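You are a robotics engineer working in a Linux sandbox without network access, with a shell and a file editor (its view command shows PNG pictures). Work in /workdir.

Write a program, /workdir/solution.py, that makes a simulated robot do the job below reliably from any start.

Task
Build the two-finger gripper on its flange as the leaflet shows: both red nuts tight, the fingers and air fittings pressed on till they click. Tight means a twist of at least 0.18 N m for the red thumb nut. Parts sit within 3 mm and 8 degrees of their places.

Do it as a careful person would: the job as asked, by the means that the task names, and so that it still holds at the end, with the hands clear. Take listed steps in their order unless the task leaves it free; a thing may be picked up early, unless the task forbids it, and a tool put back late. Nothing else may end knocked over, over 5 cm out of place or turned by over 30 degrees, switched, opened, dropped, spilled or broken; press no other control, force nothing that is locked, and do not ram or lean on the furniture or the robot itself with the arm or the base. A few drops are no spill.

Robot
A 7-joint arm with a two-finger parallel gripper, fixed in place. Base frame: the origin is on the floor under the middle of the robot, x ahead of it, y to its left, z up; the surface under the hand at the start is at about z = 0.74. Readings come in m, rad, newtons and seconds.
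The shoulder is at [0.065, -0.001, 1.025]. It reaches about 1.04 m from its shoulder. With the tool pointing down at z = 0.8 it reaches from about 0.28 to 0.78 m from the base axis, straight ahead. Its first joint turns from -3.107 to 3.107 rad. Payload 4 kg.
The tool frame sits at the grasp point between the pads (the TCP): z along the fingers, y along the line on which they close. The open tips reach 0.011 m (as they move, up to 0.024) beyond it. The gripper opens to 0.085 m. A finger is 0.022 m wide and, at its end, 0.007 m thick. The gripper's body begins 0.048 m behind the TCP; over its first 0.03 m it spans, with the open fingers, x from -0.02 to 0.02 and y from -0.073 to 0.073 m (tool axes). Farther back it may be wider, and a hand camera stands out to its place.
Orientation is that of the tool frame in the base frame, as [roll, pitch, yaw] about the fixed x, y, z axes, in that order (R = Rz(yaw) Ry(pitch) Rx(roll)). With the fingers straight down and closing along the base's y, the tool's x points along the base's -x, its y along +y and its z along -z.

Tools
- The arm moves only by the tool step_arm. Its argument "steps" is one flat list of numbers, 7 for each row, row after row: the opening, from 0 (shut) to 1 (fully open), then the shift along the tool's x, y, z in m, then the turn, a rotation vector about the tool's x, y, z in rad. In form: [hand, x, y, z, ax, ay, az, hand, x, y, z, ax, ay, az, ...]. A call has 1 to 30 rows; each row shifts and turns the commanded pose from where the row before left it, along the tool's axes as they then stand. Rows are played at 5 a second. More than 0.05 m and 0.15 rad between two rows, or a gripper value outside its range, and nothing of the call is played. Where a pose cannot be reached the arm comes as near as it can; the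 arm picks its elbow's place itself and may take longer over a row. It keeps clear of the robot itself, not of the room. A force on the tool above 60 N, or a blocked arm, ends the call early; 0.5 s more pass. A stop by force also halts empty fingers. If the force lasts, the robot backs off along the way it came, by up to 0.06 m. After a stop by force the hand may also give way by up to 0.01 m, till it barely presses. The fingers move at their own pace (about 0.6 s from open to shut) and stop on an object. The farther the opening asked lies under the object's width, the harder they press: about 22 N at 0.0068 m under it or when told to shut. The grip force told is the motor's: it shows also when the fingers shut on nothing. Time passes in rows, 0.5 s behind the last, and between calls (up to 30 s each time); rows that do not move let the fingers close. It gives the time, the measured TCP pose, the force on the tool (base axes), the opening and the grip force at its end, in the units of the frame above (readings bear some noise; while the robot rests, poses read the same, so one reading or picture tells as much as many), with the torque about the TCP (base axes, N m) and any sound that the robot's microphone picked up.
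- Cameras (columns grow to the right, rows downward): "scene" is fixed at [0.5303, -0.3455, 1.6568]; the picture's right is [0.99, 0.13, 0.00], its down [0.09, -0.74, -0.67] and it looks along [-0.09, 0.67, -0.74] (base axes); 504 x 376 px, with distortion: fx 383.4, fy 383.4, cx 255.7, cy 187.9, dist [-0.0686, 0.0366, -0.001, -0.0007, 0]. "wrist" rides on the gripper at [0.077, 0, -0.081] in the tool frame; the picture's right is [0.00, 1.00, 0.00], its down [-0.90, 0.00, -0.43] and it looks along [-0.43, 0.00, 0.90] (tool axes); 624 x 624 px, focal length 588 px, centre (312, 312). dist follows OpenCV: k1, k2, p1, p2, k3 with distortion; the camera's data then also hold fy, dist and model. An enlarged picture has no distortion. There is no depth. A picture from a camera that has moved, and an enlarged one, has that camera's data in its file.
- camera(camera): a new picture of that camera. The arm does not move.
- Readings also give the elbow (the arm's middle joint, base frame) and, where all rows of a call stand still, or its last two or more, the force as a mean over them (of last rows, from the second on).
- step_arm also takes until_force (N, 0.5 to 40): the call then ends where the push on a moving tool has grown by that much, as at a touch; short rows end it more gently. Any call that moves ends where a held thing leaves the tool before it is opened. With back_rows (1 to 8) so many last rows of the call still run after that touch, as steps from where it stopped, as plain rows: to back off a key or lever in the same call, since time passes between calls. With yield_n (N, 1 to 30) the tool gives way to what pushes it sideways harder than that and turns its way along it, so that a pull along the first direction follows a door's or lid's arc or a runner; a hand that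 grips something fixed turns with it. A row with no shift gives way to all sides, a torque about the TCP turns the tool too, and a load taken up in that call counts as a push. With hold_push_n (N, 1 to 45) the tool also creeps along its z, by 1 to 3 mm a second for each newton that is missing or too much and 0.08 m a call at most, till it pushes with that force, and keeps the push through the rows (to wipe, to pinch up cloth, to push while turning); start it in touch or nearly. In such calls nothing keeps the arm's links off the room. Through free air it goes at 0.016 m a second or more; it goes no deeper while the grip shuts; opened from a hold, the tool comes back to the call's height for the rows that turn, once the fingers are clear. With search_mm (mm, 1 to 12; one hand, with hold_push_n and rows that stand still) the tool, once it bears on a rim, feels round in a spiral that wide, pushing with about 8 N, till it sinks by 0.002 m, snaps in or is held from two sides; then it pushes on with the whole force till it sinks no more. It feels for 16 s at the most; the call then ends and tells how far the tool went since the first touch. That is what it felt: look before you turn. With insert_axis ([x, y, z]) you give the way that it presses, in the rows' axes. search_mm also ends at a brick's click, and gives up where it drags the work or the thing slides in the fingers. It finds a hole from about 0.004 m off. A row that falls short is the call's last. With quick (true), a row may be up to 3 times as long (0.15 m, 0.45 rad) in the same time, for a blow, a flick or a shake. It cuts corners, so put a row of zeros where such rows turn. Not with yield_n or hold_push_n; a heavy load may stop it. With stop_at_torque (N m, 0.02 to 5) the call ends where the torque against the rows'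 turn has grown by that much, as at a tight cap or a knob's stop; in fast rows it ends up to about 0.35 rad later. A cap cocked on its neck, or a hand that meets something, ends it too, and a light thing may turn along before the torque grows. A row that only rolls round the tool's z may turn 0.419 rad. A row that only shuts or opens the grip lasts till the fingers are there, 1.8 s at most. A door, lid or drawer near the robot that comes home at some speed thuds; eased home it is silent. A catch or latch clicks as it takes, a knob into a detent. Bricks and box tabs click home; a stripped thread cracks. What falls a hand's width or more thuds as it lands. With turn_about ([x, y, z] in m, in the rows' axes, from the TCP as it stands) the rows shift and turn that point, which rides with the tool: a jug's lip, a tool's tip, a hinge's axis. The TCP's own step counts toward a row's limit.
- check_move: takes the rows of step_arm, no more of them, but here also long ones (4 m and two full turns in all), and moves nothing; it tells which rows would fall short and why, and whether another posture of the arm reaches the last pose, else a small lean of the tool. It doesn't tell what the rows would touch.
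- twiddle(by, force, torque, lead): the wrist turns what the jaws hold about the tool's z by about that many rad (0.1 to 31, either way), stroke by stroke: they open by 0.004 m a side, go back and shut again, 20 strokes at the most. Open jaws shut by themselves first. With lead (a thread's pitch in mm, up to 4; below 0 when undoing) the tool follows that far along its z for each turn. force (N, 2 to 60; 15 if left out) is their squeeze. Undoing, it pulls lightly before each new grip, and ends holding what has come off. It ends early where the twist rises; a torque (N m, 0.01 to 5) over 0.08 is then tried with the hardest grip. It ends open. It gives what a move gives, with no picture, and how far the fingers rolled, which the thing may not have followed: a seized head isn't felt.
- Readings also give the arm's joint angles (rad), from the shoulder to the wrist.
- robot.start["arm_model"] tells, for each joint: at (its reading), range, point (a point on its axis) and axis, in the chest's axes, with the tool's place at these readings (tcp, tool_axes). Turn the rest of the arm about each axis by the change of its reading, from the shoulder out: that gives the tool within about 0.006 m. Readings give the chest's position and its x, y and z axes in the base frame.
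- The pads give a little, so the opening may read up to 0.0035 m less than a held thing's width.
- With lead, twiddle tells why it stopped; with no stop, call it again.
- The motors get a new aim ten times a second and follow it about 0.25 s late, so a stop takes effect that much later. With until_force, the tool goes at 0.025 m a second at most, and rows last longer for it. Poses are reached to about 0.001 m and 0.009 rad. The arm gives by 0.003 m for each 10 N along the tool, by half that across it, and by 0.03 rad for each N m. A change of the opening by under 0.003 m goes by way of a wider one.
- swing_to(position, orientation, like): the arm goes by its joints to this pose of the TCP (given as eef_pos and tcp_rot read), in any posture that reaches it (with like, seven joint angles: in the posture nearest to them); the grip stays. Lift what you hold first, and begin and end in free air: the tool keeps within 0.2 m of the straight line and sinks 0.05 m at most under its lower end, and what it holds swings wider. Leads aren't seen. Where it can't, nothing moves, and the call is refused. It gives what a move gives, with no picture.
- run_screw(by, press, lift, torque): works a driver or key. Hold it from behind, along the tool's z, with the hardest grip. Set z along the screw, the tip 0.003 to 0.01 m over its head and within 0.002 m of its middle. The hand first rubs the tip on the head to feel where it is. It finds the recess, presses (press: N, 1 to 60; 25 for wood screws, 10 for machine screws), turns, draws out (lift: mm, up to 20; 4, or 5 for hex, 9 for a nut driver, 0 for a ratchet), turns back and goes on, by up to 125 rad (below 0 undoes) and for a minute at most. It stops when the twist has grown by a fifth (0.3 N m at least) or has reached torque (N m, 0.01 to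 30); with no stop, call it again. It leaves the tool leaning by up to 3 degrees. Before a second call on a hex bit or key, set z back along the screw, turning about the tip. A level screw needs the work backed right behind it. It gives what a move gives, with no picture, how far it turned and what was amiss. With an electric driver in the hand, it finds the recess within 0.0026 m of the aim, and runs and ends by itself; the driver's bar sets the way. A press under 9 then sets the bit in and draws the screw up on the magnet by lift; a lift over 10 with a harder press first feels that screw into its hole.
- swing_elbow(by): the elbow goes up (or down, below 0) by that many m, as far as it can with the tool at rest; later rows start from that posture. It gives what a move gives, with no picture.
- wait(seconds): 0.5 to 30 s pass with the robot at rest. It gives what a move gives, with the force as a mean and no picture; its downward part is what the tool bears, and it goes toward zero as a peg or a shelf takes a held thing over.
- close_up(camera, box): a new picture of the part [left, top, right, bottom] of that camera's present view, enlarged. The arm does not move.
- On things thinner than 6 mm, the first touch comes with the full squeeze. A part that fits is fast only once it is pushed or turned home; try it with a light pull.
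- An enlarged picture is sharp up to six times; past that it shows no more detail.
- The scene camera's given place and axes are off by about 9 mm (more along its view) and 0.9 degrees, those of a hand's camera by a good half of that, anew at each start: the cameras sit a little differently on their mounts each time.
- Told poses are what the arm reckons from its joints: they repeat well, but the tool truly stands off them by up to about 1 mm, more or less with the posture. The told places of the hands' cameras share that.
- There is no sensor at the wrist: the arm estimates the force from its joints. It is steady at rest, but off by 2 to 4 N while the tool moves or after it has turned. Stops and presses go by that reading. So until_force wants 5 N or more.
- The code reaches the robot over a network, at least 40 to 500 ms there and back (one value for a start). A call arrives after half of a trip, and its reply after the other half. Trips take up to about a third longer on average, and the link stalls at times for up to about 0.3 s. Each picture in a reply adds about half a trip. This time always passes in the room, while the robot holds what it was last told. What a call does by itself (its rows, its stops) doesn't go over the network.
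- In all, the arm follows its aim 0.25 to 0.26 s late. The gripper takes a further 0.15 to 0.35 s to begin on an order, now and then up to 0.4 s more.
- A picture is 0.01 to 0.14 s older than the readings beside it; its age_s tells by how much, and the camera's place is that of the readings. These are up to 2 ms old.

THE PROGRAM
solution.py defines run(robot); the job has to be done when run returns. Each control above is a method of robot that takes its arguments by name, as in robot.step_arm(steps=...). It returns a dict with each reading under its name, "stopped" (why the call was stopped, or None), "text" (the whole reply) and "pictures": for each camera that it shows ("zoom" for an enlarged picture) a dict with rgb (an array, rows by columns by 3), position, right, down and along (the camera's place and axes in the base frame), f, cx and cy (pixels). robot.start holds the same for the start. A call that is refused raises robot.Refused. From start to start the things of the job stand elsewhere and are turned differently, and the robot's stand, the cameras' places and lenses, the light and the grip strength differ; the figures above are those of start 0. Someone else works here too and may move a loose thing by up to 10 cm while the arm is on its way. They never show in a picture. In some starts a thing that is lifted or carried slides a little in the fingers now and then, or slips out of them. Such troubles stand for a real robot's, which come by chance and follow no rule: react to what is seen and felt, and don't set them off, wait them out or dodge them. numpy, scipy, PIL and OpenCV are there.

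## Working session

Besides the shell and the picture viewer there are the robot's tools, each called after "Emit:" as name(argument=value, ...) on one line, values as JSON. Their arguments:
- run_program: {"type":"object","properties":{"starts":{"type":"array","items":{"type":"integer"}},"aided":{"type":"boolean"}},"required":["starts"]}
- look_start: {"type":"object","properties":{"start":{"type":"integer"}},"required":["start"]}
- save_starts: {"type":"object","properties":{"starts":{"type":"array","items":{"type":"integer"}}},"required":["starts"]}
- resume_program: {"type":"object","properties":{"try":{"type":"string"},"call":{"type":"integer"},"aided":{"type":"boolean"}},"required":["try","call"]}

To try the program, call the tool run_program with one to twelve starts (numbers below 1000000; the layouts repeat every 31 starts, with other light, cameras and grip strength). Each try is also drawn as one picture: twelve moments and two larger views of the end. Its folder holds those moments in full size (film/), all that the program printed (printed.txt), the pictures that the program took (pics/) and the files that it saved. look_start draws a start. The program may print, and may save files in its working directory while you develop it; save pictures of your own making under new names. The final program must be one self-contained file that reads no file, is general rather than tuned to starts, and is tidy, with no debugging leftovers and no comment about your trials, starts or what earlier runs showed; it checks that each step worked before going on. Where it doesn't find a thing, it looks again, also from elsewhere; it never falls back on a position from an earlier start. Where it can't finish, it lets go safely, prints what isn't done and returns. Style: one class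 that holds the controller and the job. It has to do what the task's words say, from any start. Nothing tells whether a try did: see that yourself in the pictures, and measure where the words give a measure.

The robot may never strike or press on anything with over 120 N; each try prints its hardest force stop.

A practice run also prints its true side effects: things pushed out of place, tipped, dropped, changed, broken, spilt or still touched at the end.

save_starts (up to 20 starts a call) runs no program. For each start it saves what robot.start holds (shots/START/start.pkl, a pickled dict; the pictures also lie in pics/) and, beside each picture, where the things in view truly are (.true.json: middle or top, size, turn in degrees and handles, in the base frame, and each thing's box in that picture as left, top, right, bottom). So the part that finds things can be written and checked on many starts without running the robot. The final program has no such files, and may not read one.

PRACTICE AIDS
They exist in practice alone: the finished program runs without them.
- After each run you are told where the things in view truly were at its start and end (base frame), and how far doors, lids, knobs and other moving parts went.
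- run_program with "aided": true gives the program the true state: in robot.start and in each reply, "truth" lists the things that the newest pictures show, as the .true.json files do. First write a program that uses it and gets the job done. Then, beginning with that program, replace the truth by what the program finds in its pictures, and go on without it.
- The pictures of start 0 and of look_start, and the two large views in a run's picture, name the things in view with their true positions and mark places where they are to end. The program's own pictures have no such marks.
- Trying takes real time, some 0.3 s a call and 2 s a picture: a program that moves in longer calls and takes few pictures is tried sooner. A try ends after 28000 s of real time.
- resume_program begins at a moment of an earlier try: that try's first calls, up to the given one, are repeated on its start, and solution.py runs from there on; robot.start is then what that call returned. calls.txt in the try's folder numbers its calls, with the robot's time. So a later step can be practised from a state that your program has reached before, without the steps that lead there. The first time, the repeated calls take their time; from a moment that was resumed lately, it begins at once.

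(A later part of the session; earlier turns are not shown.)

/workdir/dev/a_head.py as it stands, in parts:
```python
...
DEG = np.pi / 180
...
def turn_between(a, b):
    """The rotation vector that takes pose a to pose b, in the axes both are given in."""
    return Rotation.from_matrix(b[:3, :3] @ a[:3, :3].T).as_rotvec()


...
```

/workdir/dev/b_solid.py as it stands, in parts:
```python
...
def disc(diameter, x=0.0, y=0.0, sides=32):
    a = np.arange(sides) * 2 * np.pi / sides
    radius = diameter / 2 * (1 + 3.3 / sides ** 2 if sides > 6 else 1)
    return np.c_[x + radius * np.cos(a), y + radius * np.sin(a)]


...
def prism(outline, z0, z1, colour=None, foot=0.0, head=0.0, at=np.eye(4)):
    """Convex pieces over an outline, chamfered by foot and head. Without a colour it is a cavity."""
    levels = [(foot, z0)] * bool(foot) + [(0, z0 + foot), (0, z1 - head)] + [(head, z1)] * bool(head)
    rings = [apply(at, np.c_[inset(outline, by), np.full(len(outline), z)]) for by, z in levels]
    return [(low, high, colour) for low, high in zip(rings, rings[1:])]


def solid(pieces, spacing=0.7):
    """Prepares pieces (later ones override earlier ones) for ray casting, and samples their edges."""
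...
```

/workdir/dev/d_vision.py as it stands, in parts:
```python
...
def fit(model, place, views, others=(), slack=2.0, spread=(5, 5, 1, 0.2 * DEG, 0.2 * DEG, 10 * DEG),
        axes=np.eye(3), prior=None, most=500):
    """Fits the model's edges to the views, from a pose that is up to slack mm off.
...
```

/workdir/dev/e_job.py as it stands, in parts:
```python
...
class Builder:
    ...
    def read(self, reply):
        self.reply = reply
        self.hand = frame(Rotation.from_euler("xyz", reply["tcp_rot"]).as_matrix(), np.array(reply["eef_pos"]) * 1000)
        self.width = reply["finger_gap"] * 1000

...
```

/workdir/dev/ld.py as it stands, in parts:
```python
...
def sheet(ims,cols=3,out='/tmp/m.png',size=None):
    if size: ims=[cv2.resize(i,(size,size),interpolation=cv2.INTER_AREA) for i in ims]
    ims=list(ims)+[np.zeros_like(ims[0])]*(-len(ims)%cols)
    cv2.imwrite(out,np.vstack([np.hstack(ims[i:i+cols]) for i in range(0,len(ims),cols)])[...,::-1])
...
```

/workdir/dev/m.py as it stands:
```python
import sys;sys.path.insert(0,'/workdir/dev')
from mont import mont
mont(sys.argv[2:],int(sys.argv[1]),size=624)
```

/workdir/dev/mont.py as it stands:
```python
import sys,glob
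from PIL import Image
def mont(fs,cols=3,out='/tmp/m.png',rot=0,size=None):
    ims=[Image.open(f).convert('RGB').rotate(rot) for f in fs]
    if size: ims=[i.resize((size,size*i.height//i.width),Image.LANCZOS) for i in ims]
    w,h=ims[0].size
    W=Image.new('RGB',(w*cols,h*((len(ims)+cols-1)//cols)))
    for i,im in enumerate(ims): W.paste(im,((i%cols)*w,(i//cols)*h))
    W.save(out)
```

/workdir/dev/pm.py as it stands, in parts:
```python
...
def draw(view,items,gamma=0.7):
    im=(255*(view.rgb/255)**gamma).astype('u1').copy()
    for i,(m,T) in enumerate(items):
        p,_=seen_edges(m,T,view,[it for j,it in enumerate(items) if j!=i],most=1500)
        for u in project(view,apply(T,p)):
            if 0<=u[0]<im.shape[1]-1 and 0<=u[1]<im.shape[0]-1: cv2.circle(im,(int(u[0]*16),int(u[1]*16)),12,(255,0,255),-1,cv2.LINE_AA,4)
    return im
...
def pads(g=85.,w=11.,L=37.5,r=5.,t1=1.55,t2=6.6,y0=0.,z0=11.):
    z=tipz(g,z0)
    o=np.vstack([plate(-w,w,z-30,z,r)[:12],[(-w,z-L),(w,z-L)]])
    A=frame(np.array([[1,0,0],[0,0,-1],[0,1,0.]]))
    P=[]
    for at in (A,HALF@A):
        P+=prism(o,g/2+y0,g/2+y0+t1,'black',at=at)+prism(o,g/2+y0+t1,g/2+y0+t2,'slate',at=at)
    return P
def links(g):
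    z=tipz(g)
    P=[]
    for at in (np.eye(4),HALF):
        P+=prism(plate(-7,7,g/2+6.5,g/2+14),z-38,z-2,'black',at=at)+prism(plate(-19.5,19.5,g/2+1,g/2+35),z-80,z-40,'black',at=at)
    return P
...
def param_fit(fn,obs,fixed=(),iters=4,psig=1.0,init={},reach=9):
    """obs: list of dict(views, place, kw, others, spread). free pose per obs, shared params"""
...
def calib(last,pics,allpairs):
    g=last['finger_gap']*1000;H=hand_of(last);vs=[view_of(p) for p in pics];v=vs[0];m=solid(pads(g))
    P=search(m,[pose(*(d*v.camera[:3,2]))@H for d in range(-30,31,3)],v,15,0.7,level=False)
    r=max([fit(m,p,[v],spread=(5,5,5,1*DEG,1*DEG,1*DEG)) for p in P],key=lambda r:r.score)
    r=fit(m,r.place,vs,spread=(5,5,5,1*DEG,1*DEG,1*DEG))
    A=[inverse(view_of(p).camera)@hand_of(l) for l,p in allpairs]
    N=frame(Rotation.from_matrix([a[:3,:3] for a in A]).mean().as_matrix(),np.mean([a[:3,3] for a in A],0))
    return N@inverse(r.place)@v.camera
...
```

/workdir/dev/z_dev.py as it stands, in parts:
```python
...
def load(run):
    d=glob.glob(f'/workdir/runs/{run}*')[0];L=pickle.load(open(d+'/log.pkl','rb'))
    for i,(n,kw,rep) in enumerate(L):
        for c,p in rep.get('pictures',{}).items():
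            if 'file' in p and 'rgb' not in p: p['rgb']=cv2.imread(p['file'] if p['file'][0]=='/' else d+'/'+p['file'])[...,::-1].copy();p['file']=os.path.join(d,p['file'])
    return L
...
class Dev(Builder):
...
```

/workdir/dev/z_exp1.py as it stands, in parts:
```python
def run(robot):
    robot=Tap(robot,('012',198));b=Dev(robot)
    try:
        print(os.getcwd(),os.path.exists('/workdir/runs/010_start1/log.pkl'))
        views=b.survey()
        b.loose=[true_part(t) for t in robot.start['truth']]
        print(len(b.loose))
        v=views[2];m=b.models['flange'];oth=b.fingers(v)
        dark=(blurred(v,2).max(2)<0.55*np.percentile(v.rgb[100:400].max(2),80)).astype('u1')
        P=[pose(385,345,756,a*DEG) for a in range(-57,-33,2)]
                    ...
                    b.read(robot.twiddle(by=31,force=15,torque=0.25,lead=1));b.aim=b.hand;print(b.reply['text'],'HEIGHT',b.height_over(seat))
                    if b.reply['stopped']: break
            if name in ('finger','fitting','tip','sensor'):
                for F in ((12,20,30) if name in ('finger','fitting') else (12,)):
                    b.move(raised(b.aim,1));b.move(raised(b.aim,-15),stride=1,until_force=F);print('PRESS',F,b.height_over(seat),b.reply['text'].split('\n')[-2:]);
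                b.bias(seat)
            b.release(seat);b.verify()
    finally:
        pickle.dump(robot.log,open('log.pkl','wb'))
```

View /tmp/m.png

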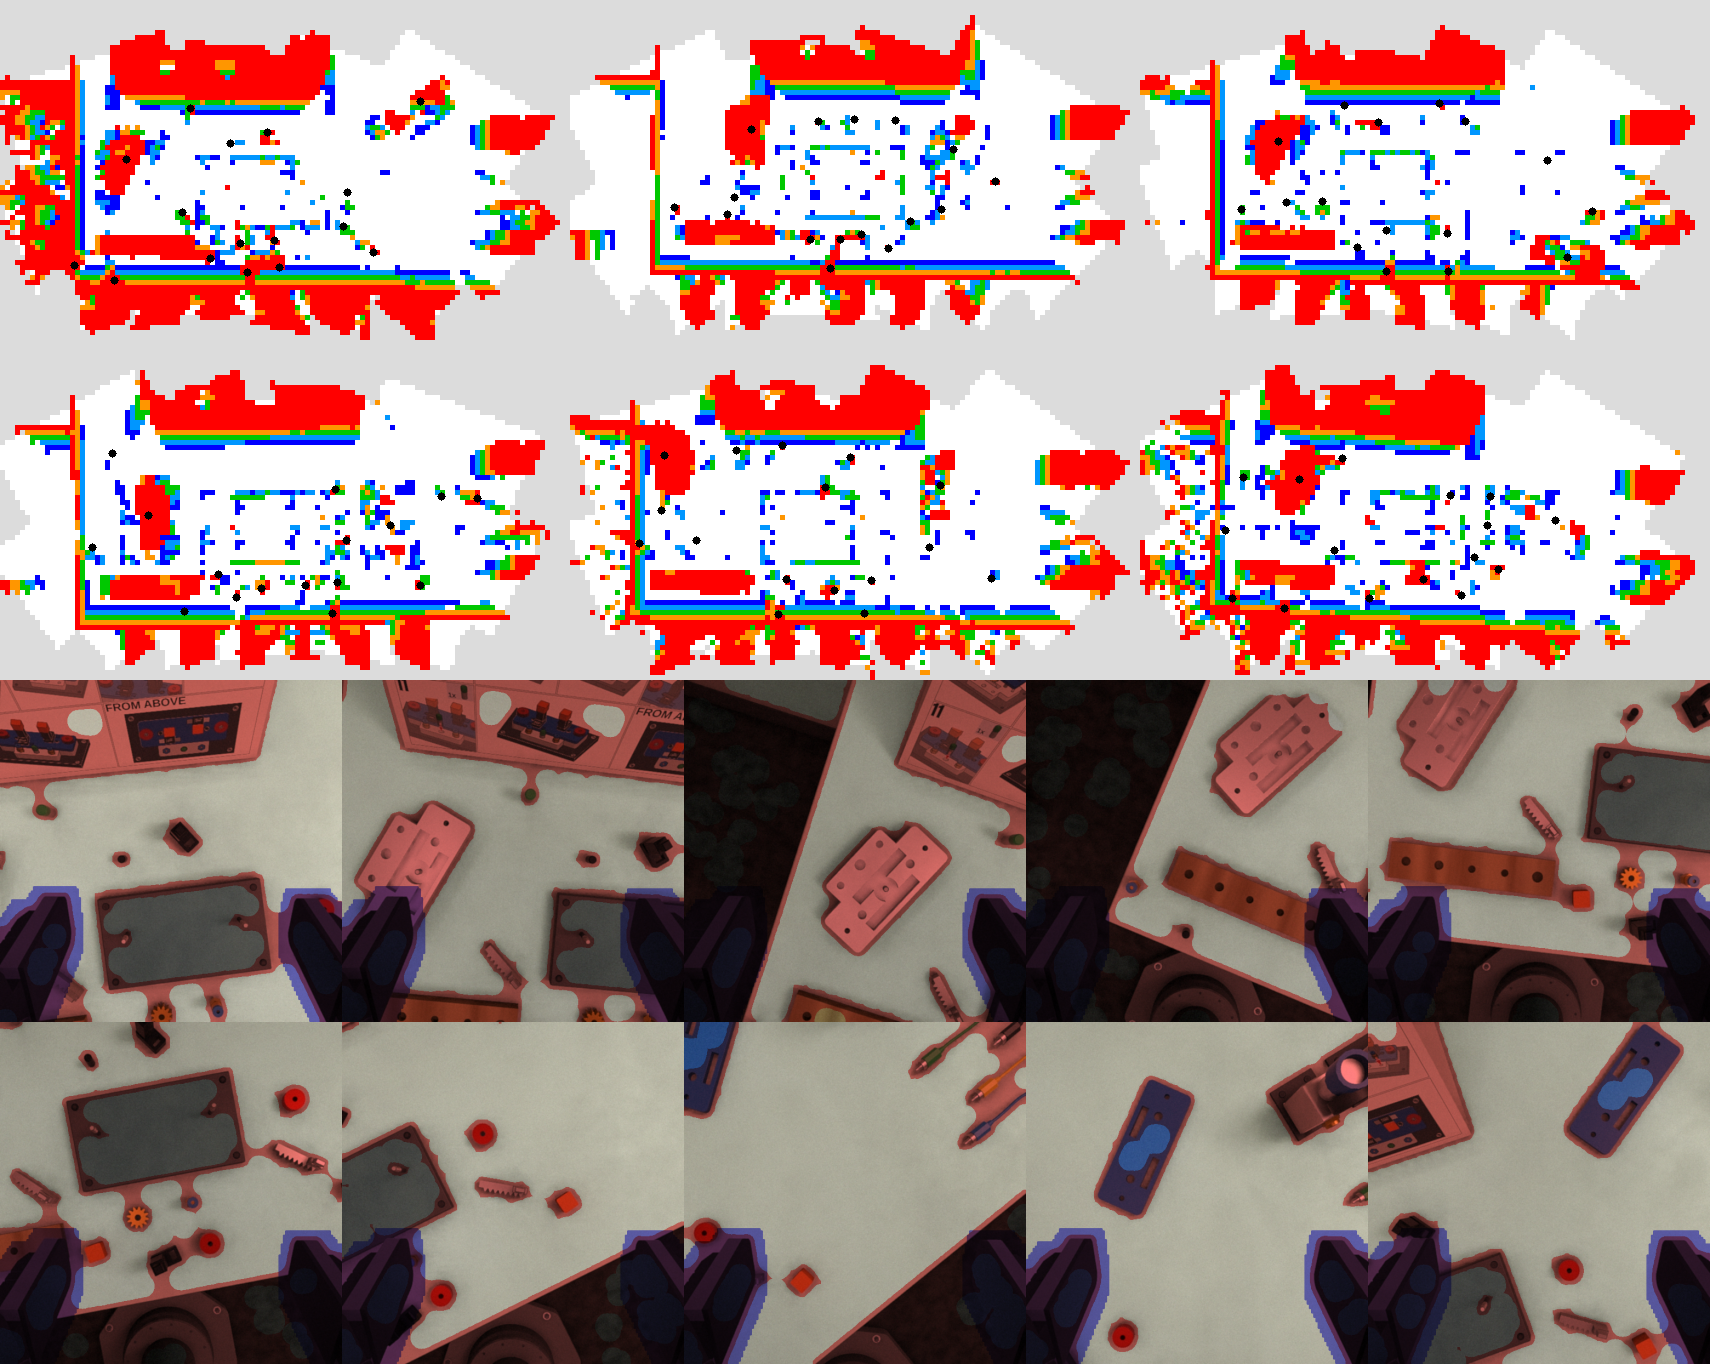

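```bash
cd /workdir; cat > /tmp/p.py <<'E'
exec(open('/workdir/dev/ld.py').read())
L=load('014')
idx=[i for i,(n,k,r) in enumerate(L) if n=='camera']
print([ (i,int(np.percentile(L[i][2]['pictures']['wrist']['rgb'][...,1],80))) for i in idx[::2]])
print(sorted(os.path.basename(f) for r in ('011','012','013','014') for f in glob.glob(f'/workdir/runs/{r}*/o*') if any(k in f for k in ('nut','fitting','sensor'))))
E
python /tmp/p.py; cd runs/014_start1; python ../../dev/m.py 3 $(ls o*loose_fitting* o*held_fitting* o*loose_sensor* o*held_sensor* o*loose_nut* o*held_nut* | sed -n '1p;2p;4p;5p;7p;8p;9p;15p;16p')
```

```text
[(2, 199), (7, 166), (11, 164), (15, 171), (19, 181), (23, 167), (33, 159), (39, 167), (50, 140), (58, 171), (69, 180), (77, 144), (88, 153), (96, 141), (107, 171), (114, 172), (122, 191), (133, 184), (141, 178), (150, 153), (156, 199), (167, 193), (178, 171), (189, 163), (200, 196), (211, 184), (224, 219), (234, 194), (246, 179), (254, 217), (265, 210), (274, 229), (284, 203), (292, 182), (300, 186), (311, 91), (324, 202), (334, 169), (346, 81), (354, 190), (365, 97), (374, 215)]
['o157_loose_nut.jpg', 'o157_loose_nut.jpg', 'o164_held_nut.jpg', 'o164_held_nut.jpg', 'o168_held_nut.jpg', 'o168_held_nut.jpg', 'o176_seated_nut.jpg', 'o176_seated_nut.jpg', 'o179_loose_nut.jpg', 'o179_loose_nut.jpg', 'o186_held_nut.jpg', 'o186_held_nut.jpg', 'o190_held_nut.jpg', 'o190_held_nut.jpg', 'o198_seated_nut.jpg', 'o198_seated_nut.jpg', 'o301_loose_fitting.jpg', 'o308_held_fitting.jpg', 'o312_held_fitting.jpg', 'o320_held_fitting.jpg', 'o325_seated_fitting.jpg', 'o328_loose_fitting.jpg', 'o335_held_fitting.jpg', 'o339_held_fitting.jpg', 'o347_held_fitting.jpg', 'o352_seated_fitting.jpg', 'o355_loose_sensor.jpg', 'o362_held_sensor.jpg', 'o366_held_sensor.jpg', 'o370_held_sensor.jpg',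 'o375_seated_sensor.jpg']
```

View /tmp/m.png

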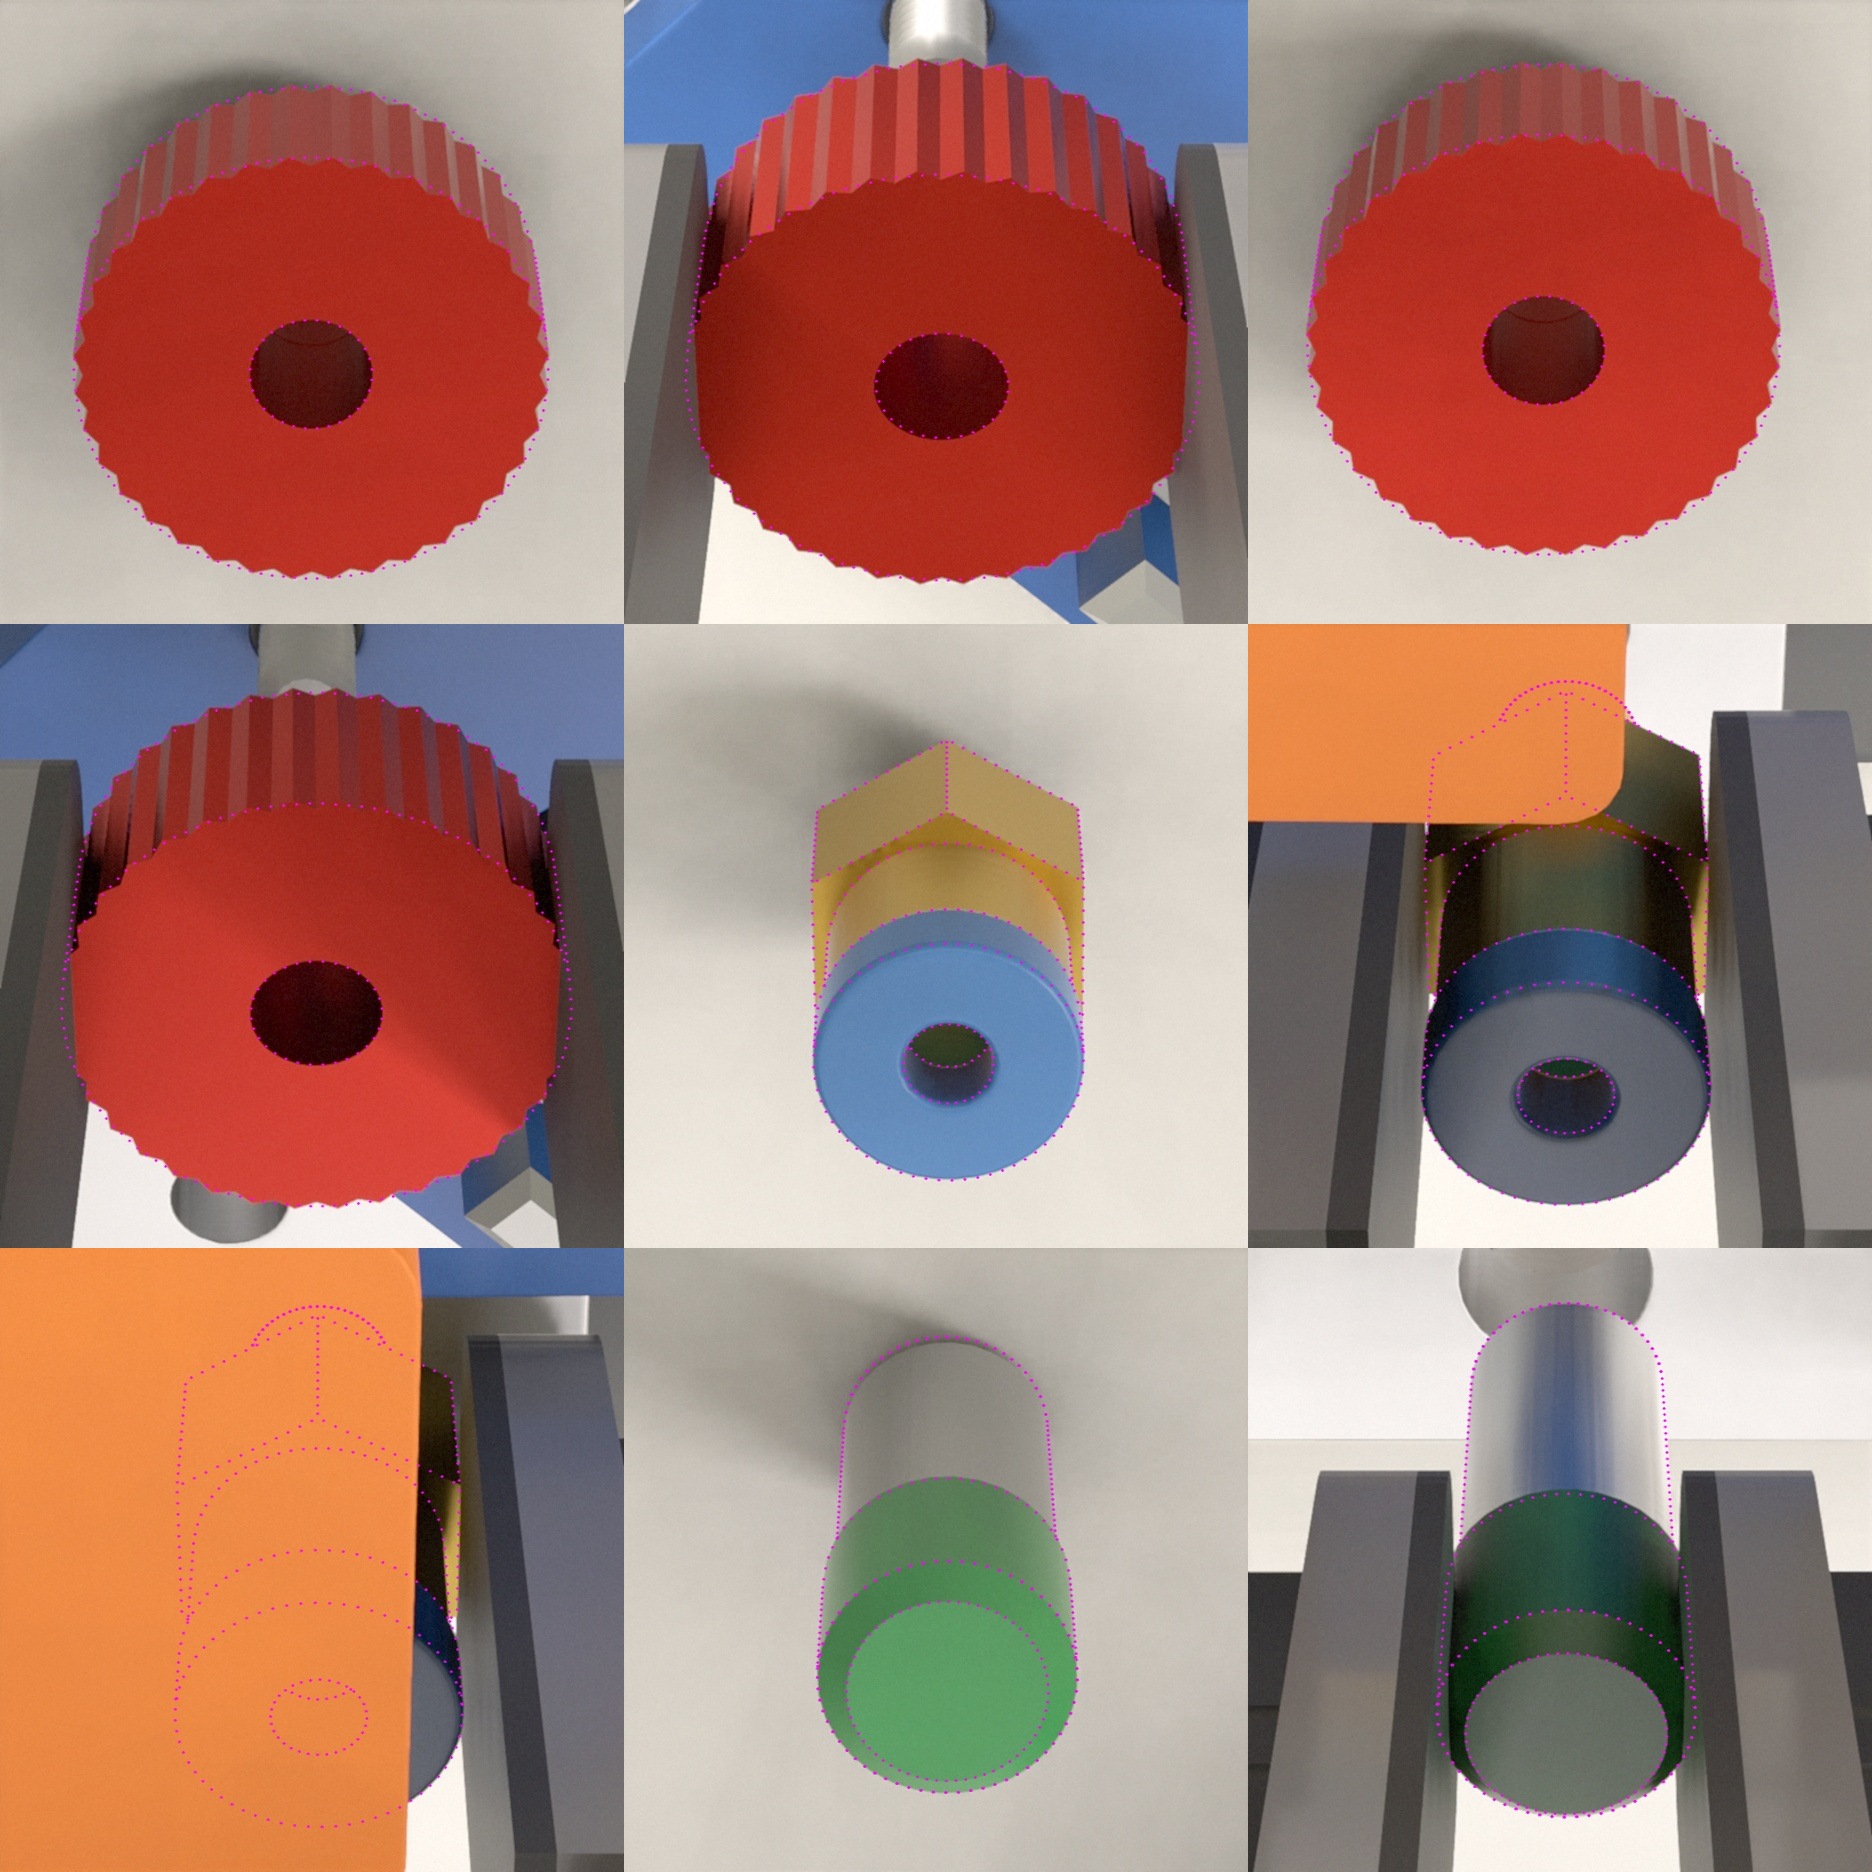

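```bash
cd /workdir; grep -E "gripped|held |loose |^insert|BIAS" runs/014_start1/printed.txt | sed 's/doubt.*//' | cut -c1-130; grep -n "def param_fit" -A45 dev/pm.py
```

```text
#23 loose housing: score 0.89 n 622 d [-1.04 -0.74 -0.42] [-0.03  0.01 -0.27] 
gripped housing 32.4 of 32.55 28.5
#29 held housing: score 0.95 n 445 d [-0.42 -0.01  0.28] [0.32 0.38 0.06] 
insert housing height 0.21 off [ 0.34 -0.18]
#33 held housing: score 0.90 n 454 d [ 0.   -0.03  0.02] [ 0.06 -0.08  0.03] 
BIAS housing tool axes [-0.02  0.47 -0.42] [ 0.14 -0.17 -0.06]
#40 loose pinion: score 0.82 n 1102 d [-1.29  0.67 -0.62] [ 0.01 -0.02  0.39] 
gripped pinion 26.5 of 26.4 28.8
#47 held pinion: score 0.76 n 964 d [-0.08  0.08  0.23] [0.04 0.41 0.11] 
insert pinion height 5.26 off [-0.05 -0.19]
#51 held pinion: score 0.69 n 974 d [-0.05 -0.01  0.08] [ 0.04 -0.91  0.06] 
BIAS pinion tool axes [-0.17 -0.03 -5.69] [-0.21 -0.89  0.03]
#59 loose rack: score 0.91 n 976 d [-0.96 -0.38 -0.5 ] [ 0.01 -0.01  0.63] 
gripped rack 7.9 of 8.0 28.9
#66 held rack: score 0.89 n 816 d [ 0.56 -0.09  0.05] [ 0.79 -0.11 -0.29] 
insert rack height -0.19 off [0.46 0.24]
#70 held rack: score 0.85 n 828 d [-0.05  0.05  0.02] [0.45 0.08 0.55] 
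BIAS rack tool axes [-0.36  0.13  0.18] [0.34 0.27 0.51]
#78 loose rack: score 0.80 n 1038 d [-0.96 -0.64 -0.64] [-0.01  0.04  0.29] 
gripped rack 7.9 of 8.0 29.2
#85 held rack: score 0.86 n 818 d [-0.48  0.05  0.78] [0.42 0.06 0.21] 
insert rack height -0.08 off [ 0.32 -0.36]
#89 held rack: score 0.87 n 810 d [-0.08 -0.    0.09] [ 0.23 -0.13  0.09] 
BIAS rack tool axes [-0.25 -0.41  0.18] [ 0.22 -0.05  0.27]
#97 loose dowel: score 0.95 n 604 d [-0.64 -0.9  -1.  ] [-0.09  0.03  0.12] 
gripped dowel 10.1 of 10.0 29.0
#104 held dowel: score 0.79 n 600 d [-0.27  0.01 -0.35] [-0.01 -0.27  0.  ] 
insert dowel height 11.94 off [-0.74  0.34]
#108 held dowel: score 0.78 n 604 d [ 0.1   0.01 -0.11] [-0.05  0.07  0.  ] 
BIAS dowel tool axes [  1.47  -0.31 -11.93] [-0.01  0.16 -0.01]
#111 held dowel: score 0.76 n 604 d [ 0.04 -0.   -0.05] [0.01 0.04 0.  ] 
insert dowel height 1.31 off [-0.04 -0.29]
#115 held dowel: score 0.68 n 596 d [ 0.03  0.03 -0.04] [-0.25 -0.05 -0.  ] 
BIAS dowel tool axes [-0.15  0.03 -1.34] [-0.59 -0.21  0.02]
#123 loose dowel: score 0.96 n 604 d [-0.54 -0.32 -0.75] [-0.12  0.08  0.11] 
gripped dowel 10.1 of 10.0 28.7
#130 held dowel: score 0.82 n 576 d [ 0.02  0.08 -0.07] [-0.82 -0.13  0.  ] 
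insert dowel height 1.26 off [0.49 0.07]
#134 held dowel: score 0.65 n 564 d [ 0.78 -0.11 -0.83] [0.64 0.61 0.  ] 
BIAS dowel tool axes [ 0.95  0.03 -2.27] [0.37 0.64 0.13]
#141 loose cover: score 0.94 n 594 d [-0.45  0.1  -0.74] [0.   0.   0.25] 
gripped cover 58.0 of 58.0 29.0
#147 held cover: score 0.95 n 575 d [0.01 0.08 0.75] [ 0.03 -0.18  0.02] 
insert cover height 0.42 off [0.07 0.12]
#150 held cover: score 0.87 n 574 d [ 0.13 -0.01 -0.12] [ 0.16 -0.04  0.01] 
BIAS cover tool axes [ 0.15 -0.15 -0.17] [ 0.12 -0.18  0.23]
#157 loose nut: score 0.79 n 492 d [-1.18 -0.15 -0.57] [ 0.04 -0.01 -0.1 ] 
gripped nut 25.2 of 25.9 28.5
#164 held nut: score 0.75 n 484 d [-0.96  0.18  0.79] [-0.47  0.41 -0.  ] 
insert nut height 5.51 off [-0.97 -1.13]
#168 held nut: score 0.73 n 488 d [0.27 0.   0.23] [-0.43  0.23 -0.  ] 
BIAS nut tool axes [-0.44  0.51 -5.58] [-0.39  0.26 -0.46]
#179 loose nut: score 0.80 n 492 d [-0.4   1.07 -0.27] [ 0.03 -0.01 -0.09] 
gripped nut 25.2 of 25.9 28.7
#186 held nut: score 0.73 n 488 d [-1.86  0.05  1.58] [-0.13  0.29  0.  ] 
insert nut height 5.99 off [ 0.38 -0.04]
#190 held nut: score 0.73 n 492 d [-0.86 -0.02  0.45] [-0.12 -0.18 -0.  ] 
BIAS nut tool axes [-1.21  0.17 -5.52] [-0.08 -0.32 -0.02]
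#201 loose finger: score 0.88 n 1278 d [-1.05 -0.29 -0.58] [-0.01  0.1  -0.5 ] 
gripped finger 16.0 of 15.84 28.7
#208 held finger: score 0.81 n 1060 d [ 0.04  0.   -0.2 ] [-0.09  0.03 -0.15] 
insert finger height -0.25 off [0.23 0.8 ]
#212 held finger: score 0.78 n 1050 d [ 0.01 -0.02 -0.01] [0.04 0.02 0.  ] 
BIAS finger tool axes [-0.19  0.27  0.41] [-0.    0.21 -0.09]
#220 held finger: score 0.80 n 1036 d [-0.08 -0.05 -1.08] [0.21 0.18 0.07] 
BIAS finger tool axes [-0.01  0.3   0.57] [-0.2   0.18 -0.13]
#228 loose finger: score 0.85 n 1130 d [-0.91 -0.07 -0.47] [-0.03  0.18  0.22] 
gripped finger 16.0 of 15.84 29.2
#235 held finger: score 0.79 n 822 d [-0.13  0.02 -0.03] [ 0.11 -0.19  0.13] 
insert finger height -0.54 off [-0.07 -0.36]
#239 held finger: score 0.78 n 824 d [-0.08 -0.01  0.09] [-0.   -0.01  0.03] 
BIAS finger tool axes [0.08 0.02 0.67] [-0.14 -0.16 -0.18]
#247 held finger: score 0.72 n 812 d [-1.99  0.12  0.8 ] [-0.38 -1.29  0.09] 
BIAS finger tool axes [-0.7   0.33  3.23] [-0.2  -1.04 -0.11]
#255 loose tip: score 1.00 n 394 d [-1.58 -0.3  -0.68] [0.03 0.18 0.17] 
gripped tip 20.0 of 20.0 29.0
#262 held tip: score 0.93 n 308 d [-0.   -0.09 -0.13] [-1.13  0.2  -0.73] 
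insert tip height 0.64 off [0.12 0.01]
#266 held tip: score 0.93 n 308 d [ 0.06  0.01 -0.06] [-0.18 -0.02 -0.11] 
BIAS tip tool axes [-0.14  0.14 -0.58] [-0.22  0.12 -0.08]
#270 held tip: score 0.93 n 308 d [ 0.07  0.   -0.07] [-0.22 -0.01 -0.1 ] 
BIAS tip tool axes [ 0.42  0.42 -0.52] [-0.63  0.23 -0.1 ]
#278 loose tip: score 1.00 n 394 d [-0.89 -0.19 -1.16] [-0.05  0.09  0.04] 
gripped tip 20.0 of 20.0 28.6
#285 held tip: score 0.88 n 306 d [ 0.18  0.13 -0.65] [0.8  0.19 0.98] 
insert tip height 0.44 off [-0.46  1.29]
#289 held tip: score 0.87 n 306 d [ 0.08  0.02 -0.12] [ 0.15 -0.02  0.07] 
BIAS tip tool axes [-0.24 -0.94 -0.45] [ 0.27 -0.15  0.22]
#293 held tip: score 0.87 n 306 d [ 0.08  0.02 -0.12] [ 0.13 -0.01  0.05] 
BIAS tip tool axes [-0.14 -0.79 -0.6 ] [ 0.48 -0.13  0.2 ]
#301 loose fitting: score 0.91 n 610 d [-0.71 -1.29 -0.94] [-0.13  0.07  0.28] 
gripped fitting 16.0 of 13.9 28.7
#308 held fitting: score 0.65 n 684 d [ 0.09  0.02 -0.29] [-0.04 -0.19 -0.13] 
insert fitting height -0.13 off [-0.25 -0.02]
#312 held fitting: score 0.19 n 688 d [-0.01  0.02  0.05] [ 0.03 -0.46 -0.24] 
BIAS fitting tool axes [-0.47  0.13  0.52] [-0.   -0.49 -0.07]
#320 held fitting: score 0.18 n 650 d [ 1.31 -0.12  0.2 ] [ 0.1  -2.61 -0.37] 
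BIAS fitting tool axes [0.82 0.01 2.55] [ 0.1  -2.65 -0.74]
#328 loose fitting: score 0.93 n 610 d [-0.65 -1.11 -0.94] [-0.12  0.04 -0.47] 
gripped fitting 16.0 of 13.9 28.7
#335 held fitting: score 0.66 n 680 d [-0.42  0.02  0.13] [ 0.12 -0.73  0.14] 
insert fitting height 0.03 off [0.38 0.28]
#339 held fitting: score 0.20 n 680 d [ 0.07  0.01 -0.02] [-0.09 -0.46 -0.29] 
BIAS fitting tool axes [-0.41  0.17  0.35] [-0.06 -0.6  -0.41]
#347 held fitting: score 0.16 n 627 d [ 4.19 -0.13  0.3 ] [ 0.17 -0.92  0.1 ] 
BIAS fitting tool axes [ 4.21 -0.2   3.16] [ 0.23 -1.01 -0.02]
#355 loose sensor: score 0.87 n 718 d [ 0.13 -0.03 -0.29] [-0.01  0.01  0.14] 
gripped sensor 13.1 of 13.1 29.1
#362 held sensor: score 0.76 n 722 d [-0.5   0.04  1.19] [-0.07 -0.74  0.  ] 
insert sensor height 0.35 off [ 0.69 -0.06]
#366 held sensor: score 0.63 n 718 d [ 0.96  0.03 -0.79] [-0.11  1.01  0.  ] 
BIAS sensor tool axes [ 1.63 -0.08 -0.83] [-0.06  0.96 -0.22]
#370 held sensor: score 0.66 n 718 d [ 0.67  0.05 -0.88] [-0.21 -0.44 -0.  ] 
BIAS sensor tool axes [ 1.39 -0.12 -0.8 ] [-0.03 -0.51 -0.19]
77:def param_fit(fn,obs,fixed=(),iters=4,psig=1.0,init={},reach=9):
78-    """obs: list of dict(views, place, kw, others, spread). free pose per obs, shared params"""
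79-    sig=inspect.signature(fn).parameters
80-    par={k:init.get(k,v.default) for k,v in sig.items()}
81-    names=[k for k in par if k not in fixed and k not in obs[0].get('kw',{})]
82-    x0=np.array([par[k] for k in names]);x=x0.copy()
83-    for o in obs: o['prior']=o['place']
84-    for it in range(iters):
85-        rowsA=[];rowsb=[];n=len(names)
86-        data=[]
87-        for j,o in enumerate(obs):
88-            mk=lambda xx:fn(**{**par,**dict(zip(names,xx)),**o.get('kw',{})})
89-            m=solid(mk(x));o['model']=m
90-            E=edge_table(mk(x));dE=[(edge_table(mk(x+1e-3*np.eye(n)[i]))-E)/1e-3 for i in range(n)]
91-            for v in o['views']:
92-                p,al=seen_edges(m,o['place'],v,o.get('others',()),most=600)
93-                d=E[:,1]-E[:,0];t=np.clip(((p[:,None]-E[None,:,0])*d).sum(2)/(d*d).sum(1),0,1)
94-                k=np.linalg.norm(E[None,:,0]+t[...,None]*d-p[:,None],axis=2).argmin(1);t=t[np.arange(len(p)),k][:,None]
95-                T=o['place'];W=apply(T,p);px,nr=edge_normals(v,W,al@T[:3,:3].T)
96-                sc=v.f/np.linalg.norm(W.mean(0)-v.camera[:3,3])
97-                step=max(1,round(sc/ (5 if it<iters-3 else 12)))*1.0 if it<iters-1 else 1.0
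98-                off,st=edge_peaks(v,px,nr,step,reach)
99-                J=np.zeros((len(p),n+6*len(obs)))
100-                f=lambda dW:((project(v,W+1e-3*dW)-px)*nr).sum(1)/1e-3
101-                for i in range(n): J[:,i]=f((dE[i][k,0]*(1-t)+dE[i][k,1]*t)@T[:3,:3].T)
102-                for i in range(3):
103-                    J[:,n+6*j+i]=f(np.eye(3)[i]);J[:,n+6*j+3+i]=f(np.cross(np.eye(3)[i],W-T[:3,3]))
104-                data.append((J,off,st,step))
105-        S=np.r_[np.full(n,psig),np.concatenate([o['spread'] for o in obs])]
106-        cur=np.r_[x-x0,np.concatenate([np.r_[o['place'][:3,3]-o['prior'][:3,3],turn_between(o['prior'],o['place'])] for o in obs])]
107-        dx=np.zeros(len(S))
108-        for width in ((4,3,2.2,1.6,1.2,1.0) if it<iters-1 else (2,1.5,1,1)):
109-            N=np.diag(1/S**2);b=-(cur+dx)/S**2;sc=[]
110-            for J,off,st,step in data:
111-                miss,w=nearest_peak(off,st,J@dx,width*step);sc.append(np.minimum(1,3*w).mean());w=w*0.2/(0.6*width*step)**2
112-                N=N+J.T@(w[:,None]*J);b=b+J.T@(w*miss)
113-            dx+=np.linalg.solve(N,b)
114-        x=x+dx[:n]
115-        for j,o in enumerate(obs):
116-            d=dx[n+6*j:n+6*j+6];T=o['place'];o['place']=frame(turn(d[3:])[:3,:3]@T[:3,:3],T[:3,3]+d[:3])
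117-    sd=np.sqrt(np.diag(np.linalg.inv(N)))
118-    print(fn.__name__,', '.join(f'{k}={a:.2f}'+('?' if s>0.15 else '') for k,a,s in zip(names,x,sd)),'scores',np.round(sc,2))
119-    return dict(zip(names,x))
120-def calib(last,pics,allpairs):
121-    g=last['finger_gap']*1000;H=hand_of(last);vs=[view_of(p) for p in pics];v=vs[0];m=solid(pads(g))
122-    P=search(m,[pose(*(d*v.camera[:3,2]))@H for d in range(-30,31,3)],v,15,0.7,level=False)
```

```bash
cd /workdir; mkdir -p /tmp/w; cat > /tmp/p.py <<'E'
exec(open('/workdir/dev/ld.py').read())
os.chdir('/tmp/w');OBS=[]
def note(s,label,result,model,views,prior,axes=np.eye(3)):
    if label!='base': OBS.append(dict(n=s.robot.n,label=label,views=[Record(rgb=v.rgb.astype('u1'),f=v.f,camera=v.camera,centre=v.centre) for v in views],place=result.place,prior=prior,hand=s.hand,gap=s.width,base=s.base,built=list(s.built)))
Dev.note=note
src=open('/workdir/dev/z_exp1.py').read().replace("('012',198)","('014',9999)").replace("pickle.dump(robot.log,open('log.pkl','wb'))","pickle.dump(OBS,open('/workdir/dev/obs.pkl','wb'))")
exec(src);run(None)
E
time python /tmp/p.py | tail -3; sed -n 1,76p dev/pm.py | grep -n "def " 
```

```text
    #368 play 15 {'until_force': 12} err [ 0.2  0.6 15.3] [0.  0.1 0.1] F [-1.3, 0.5, 1.6] gap 13.1 j [ -5  36 -10] roll 0 stopped in row 8: the force on the tool 
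PRESS 12 0.34752403223442485 ['chest axes: [[1.0, 0.0, 0.0], [0.0, 1.0, 0.0], [0.0, 0.0, 1.0]]', "stopped in row 8: the force on the tool changed by as much as was asked; the commanded pose now lies on the row's line, as far along as the tool got"]
BIAS sensor tool axes [ 1.39 -0.12 -0.8 ] [-0.03 -0.51 -0.19]
5:def cover(h=8.,r=6.,w=29.,dd=10.8,xd=42.,ds=7.,xs=68.,s0=6.,s1=46.,t0=14.,t1=23.5):
10:def housing(h=18.,r=6.,w=29.,lx=48.,ly=56.,lr=5.,dd=10.8,xd=42.,ds=7.,xs=68.,s0=34.5,s1=46.7,t0=9.5,t1=23.7,fl=5.5,dp=30.,da=7.2,ha=17.5,ca=1.,xf=34.,yf=43.,df=9.,dn=13.,zd=6.,zf=8.,zn=4.):
17:def pinion(h=11.,dr=19.,db=8.1,ro=13.7,w0=1.3,w1=1.35,r1=11.5,w2=0.4):
22:def rack(h=11.,w=4.1,tt=8.2,w0=2.4,w1=.6,x0=0.,pc=20.5,pl=9.,pw=4.,ph=20.,pch=.8,gl=6.,gw=3.,H=30.,gch=1.2):
28:def dowel(d=10.,h=19.5,c=1.2,cf=1.2): return prism(disc(d),0,h,'black',foot=cf,head=c)
29:def tip(w=10.,r=2.,h=18.): return prism(plate(-w,w,-w,w,r),0,h,'orange')
30:def sensor(d0=12.,d1=13.,z1=23.,h=34.,c=1.5,cf=1.2): return prism(disc(d0),0,z1,'steel',foot=cf)+prism(disc(d1),z1,h,'green',head=c)
31:def finger(w=10.,y0=8.,y1=27.,r=2.,h=9.,hw=6.5,hy=18.7,hl=3.5,u=8.,uh=39.,g=5.,H=49.,gc=1.2):
33:def nut(d=25.6,z0=3.,h=15.,db=6.4,dc=14.): return prism(disc(dc),0,z0,'red')+prism(disc(d),z0,h,'red')+prism(disc(db),0,h)
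34:def fitting(d0=8.,z0=8.,dh=16.,z1=16.,d1=12.5,z2=25.,d2=13.,h=29.,db=4.4):
36:def flange(l=100.,y0=66.,y1=45.,h=15.,ds=6.,zs=34.,H=51.,cs=1.2,bx=90.5,by0=56.5,by1=35.5,bd=9.,bh=1.):
42:def draw(view,items,gamma=0.7):
49:def sheet(ims,cols=3,out='/tmp/m.png',size=None):
53:def tipz(g,z0=11.): return z0+np.sqrt(57.5**2-(g/2-5.5)**2)-44
54:def pads(g=85.,w=11.,L=37.5,r=5.,t1=1.55,t2=6.6,y0=0.,z0=11.):
62:def links(g):
68:def hand_of(l): return frame(Rotation.from_euler('xyz',l['tcp_rot']).as_matrix(),np.array(l['eef_pos'])*1000)
71:def tw(x): return pose(*x[:3])@turn(x[3:6])
72:def edge_table(pieces):
real	0m12.854s
user	0m19.094s
sys	0m0.693s
```

```bash
cd /workdir; cat > /tmp/p.py <<'E'
exec(open('/workdir/dev/ld.py').read())
import inspect
src=open('/workdir/dev/pm.py').read()
exec(src[src.find('def edge_table'):src.find('def calib(')])
OBS=pickle.load(open('dev/obs.pkl','rb'))
def V(o): return [Record(rgb=v.rgb.astype('f4'),f=v.f,camera=v.camera,centre=v.centre,blurred={}) for v in o['views']]
def sensor(d0=11.9,d1=13.1,z1=22.8,h=34.5,c=1.5,cz=1.5,cf=1.2):
    lo=np.c_[disc(d1),np.full(32,h-cz)];hi=np.c_[disc(d1-2*c),np.full(32,h)]
    return prism(disc(d0),0,z1,'steel',foot=cf)+prism(disc(d1),z1,h-cz,'green')+[(lo,hi,'green')]
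def nut(d=25.4,z0=5.,h=14.8,db=6.7,dc=14.): return prism(disc(dc),0,z0,'red')+prism(disc(d),z0,h,'red')+prism(disc(db),0,h)
for name,fn,fixed in (('sensor',sensor,()),('nut',nut,('dc','h'))):
    obs=[]
    for o in OBS:
        if o['label']=='loose '+name:
            T=o['place'].copy();T[2,3]=739.35;obs.append(dict(views=V(o)[1:],place=T,spread=(2,2,0.15,.002,.002,.001)))
        if o['label']=='held '+name and o['n'] in (164,186,362):
            F=[(solid(pads(o['gap'])+links(o['gap']),30),o['hand'])]
            obs.append(dict(views=V(o)[1:],place=o['prior'],others=F,spread=(1,1,0.15,.01,.01,.001)))
    param_fit(fn,obs,fixed,iters=5)
    for o in obs: print(o['place'][:3,3]-o['prior'][:3,3],turn_between(o['prior'],o['place'])/DEG)
    sheet([draw(o['views'][0],[(o['model'],o['place'])]) for o in obs],len(obs),f'/tmp/{name}.png')
E
python /tmp/p.py
```

```text
sensor d0=11.98, d1=13.20, z1=21.33?, h=33.33?, c=1.49, cz=1.53, cf=0.68? scores [0.9  0.75]
[-0.3  -0.63  0.15] [ 0.05 -0.01  0.  ]
[-0.27 -0.4  -0.22] [-0.08 -0.1  -0.  ]
nut d=25.59, z0=4.89, db=6.71 scores [0.48 0.53 0.46 0.48]
[-0.01  0.01  0.08] [0.01 0.02 0.  ]
[-0.17  0.46 -0.07] [ 0.04  0.28 -0.  ]
[-0.13 -0.1   0.06] [-0.    0.03  0.  ]
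[ 0.   -0.6  -0.13] [ 0.37  0.08 -0.  ]
```

View /tmp/sensor.png

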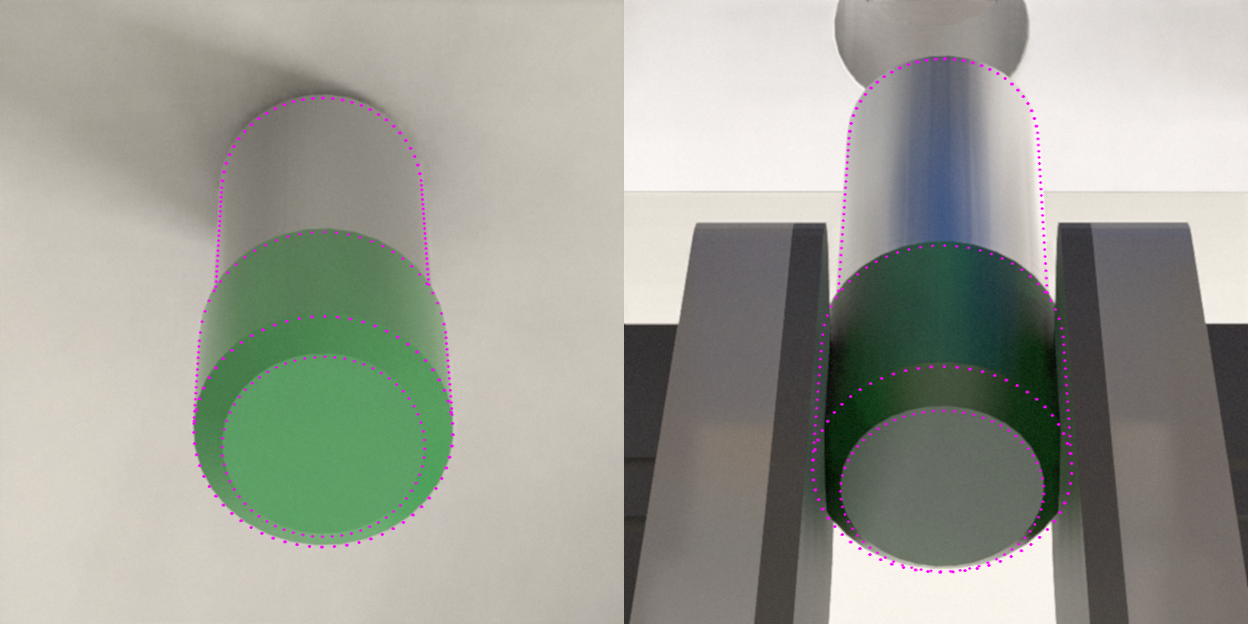

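```bash
cd /workdir; cat > /tmp/p.py <<'E'
exec(open('/workdir/dev/ld.py').read())
OBS=pickle.load(open('dev/obs.pkl','rb'))
def V(o): return [Record(rgb=v.rgb.astype('f4'),f=v.f,camera=v.camera,centre=v.centre,blurred={}) for v in o['views']]
def sensor(d0=12,d1=13.,z1=22,h=34,c=1.5,cf=1.2): return prism(disc(d0),0,z1,'steel',foot=cf)+prism(disc(d1),z1,h,'green',head=c)
def nut(d=25.4,z0=5.,h=15,db=6.7,dc=14.): return prism(disc(dc),0,z0,'red')+prism(disc(d),z0,h,'red')+prism(disc(db),0,h)
def test(name,pieces,tag):
    m=solid(pieces);out=''
    for o in OBS:
        if o['label']=='loose '+name:
            T=o['place'].copy();T[2,3]=739.35
            r=fit(m,T,V(o),slack=2,spread=(3,3,3,.002,.002,.001));out+=f' | L {r.score:.2f} z{r.place[2,3]-739.35:5.2f}'
        if o['label']=='held '+name and o['n'] in (164,186,362,366):
            F=[(solid(pads(o['gap'])+links(o['gap']),30),o['hand'])];A=o['hand'][:3,:3]
            r=fit(m,o['prior'],V(o),F,slack=2,spread=(1.5,.3,1.5,.01,.03,.001),axes=A)
            out+=f' | H {r.score:.2f} {(r.place[:3,3]-o["prior"][:3,3])@A} p{(turn_between(o["prior"],r.place)@A)[1]/DEG:5.2f}'
    print(tag,out)
for kw in [dict(),dict(z1=23),dict(z1=22,cf=1.5),dict(z1=22,cf=0.8),dict(z1=24),dict(d0=11.9,d1=13.1,z1=22.8,h=34.5),dict(d0=11.8,d1=12.9,z1=22.4,h=34)]: test('sensor',sensor(**kw),kw)
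for d in (25.2,25.4,25.6): test('nut',nut(d,h=14.8),d)
E
python /tmp/p.py
```

```text
{}  | L 0.88 z 1.60 | H 0.80 [-0.17  0.11  0.11] p-0.64 | H 0.63 [ 0.65  0.05 -1.2 ] p 0.08
{'z1': 23}  | L 0.82 z 1.89 | H 0.77 [-0.21  0.11  0.16] p-0.62 | H 0.60 [ 0.47  0.06 -1.07] p-0.03
{'z1': 22, 'cf': 1.5}  | L 0.89 z 1.59 | H 0.80 [ 0.07  0.12 -0.01] p-0.38 | H 0.63 [ 0.67  0.05 -1.21] p 0.11
{'z1': 22, 'cf': 0.8}  | L 0.86 z 1.66 | H 0.80 [-0.54  0.1   0.33] p-0.96 | H 0.63 [ 0.67  0.05 -1.21] p 0.11
{'z1': 24}  | L 0.80 z 1.88 | H 0.75 [-0.21  0.11  0.16] p-0.62 | H 0.57 [-1.08  0.19  0.05] p-1.07
{'d0': 11.9, 'd1': 13.1, 'z1': 22.8, 'h': 34.5}  | L 0.87 z 0.27 | H 0.76 [-0.79  0.05  1.3 ] p-0.69 | H 0.63 [ 1.3   0.07 -0.84] p 1.00
{'d0': 11.8, 'd1': 12.9, 'z1': 22.4, 'h': 34}  | L 0.87 z 3.17 | H 0.77 [ 0.4   0.08 -0.68] p-0.79 | H 0.61 [ 1.53  0.09 -2.17] p 0.20
25.2  | L 0.76 z 1.69 | H 0.77 [ 0.36  0.11 -0.88] p 0.06 | L 0.76 z 2.06 | H 0.78 [-0.96  0.02  0.39] p-0.35
25.4  | L 0.76 z 0.70 | H 0.77 [-0.13  0.13 -0.28] p 0.07 | L 0.76 z 1.13 | H 0.77 [-1.39  0.04  0.93] p-0.21
25.6  | L 0.77 z-0.21 | H 0.78 [-0.59  0.16  0.3 ] p 0.09 | L 0.76 z 0.17 | H 0.79 [-1.69  0.11  1.33] p-0.07
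```

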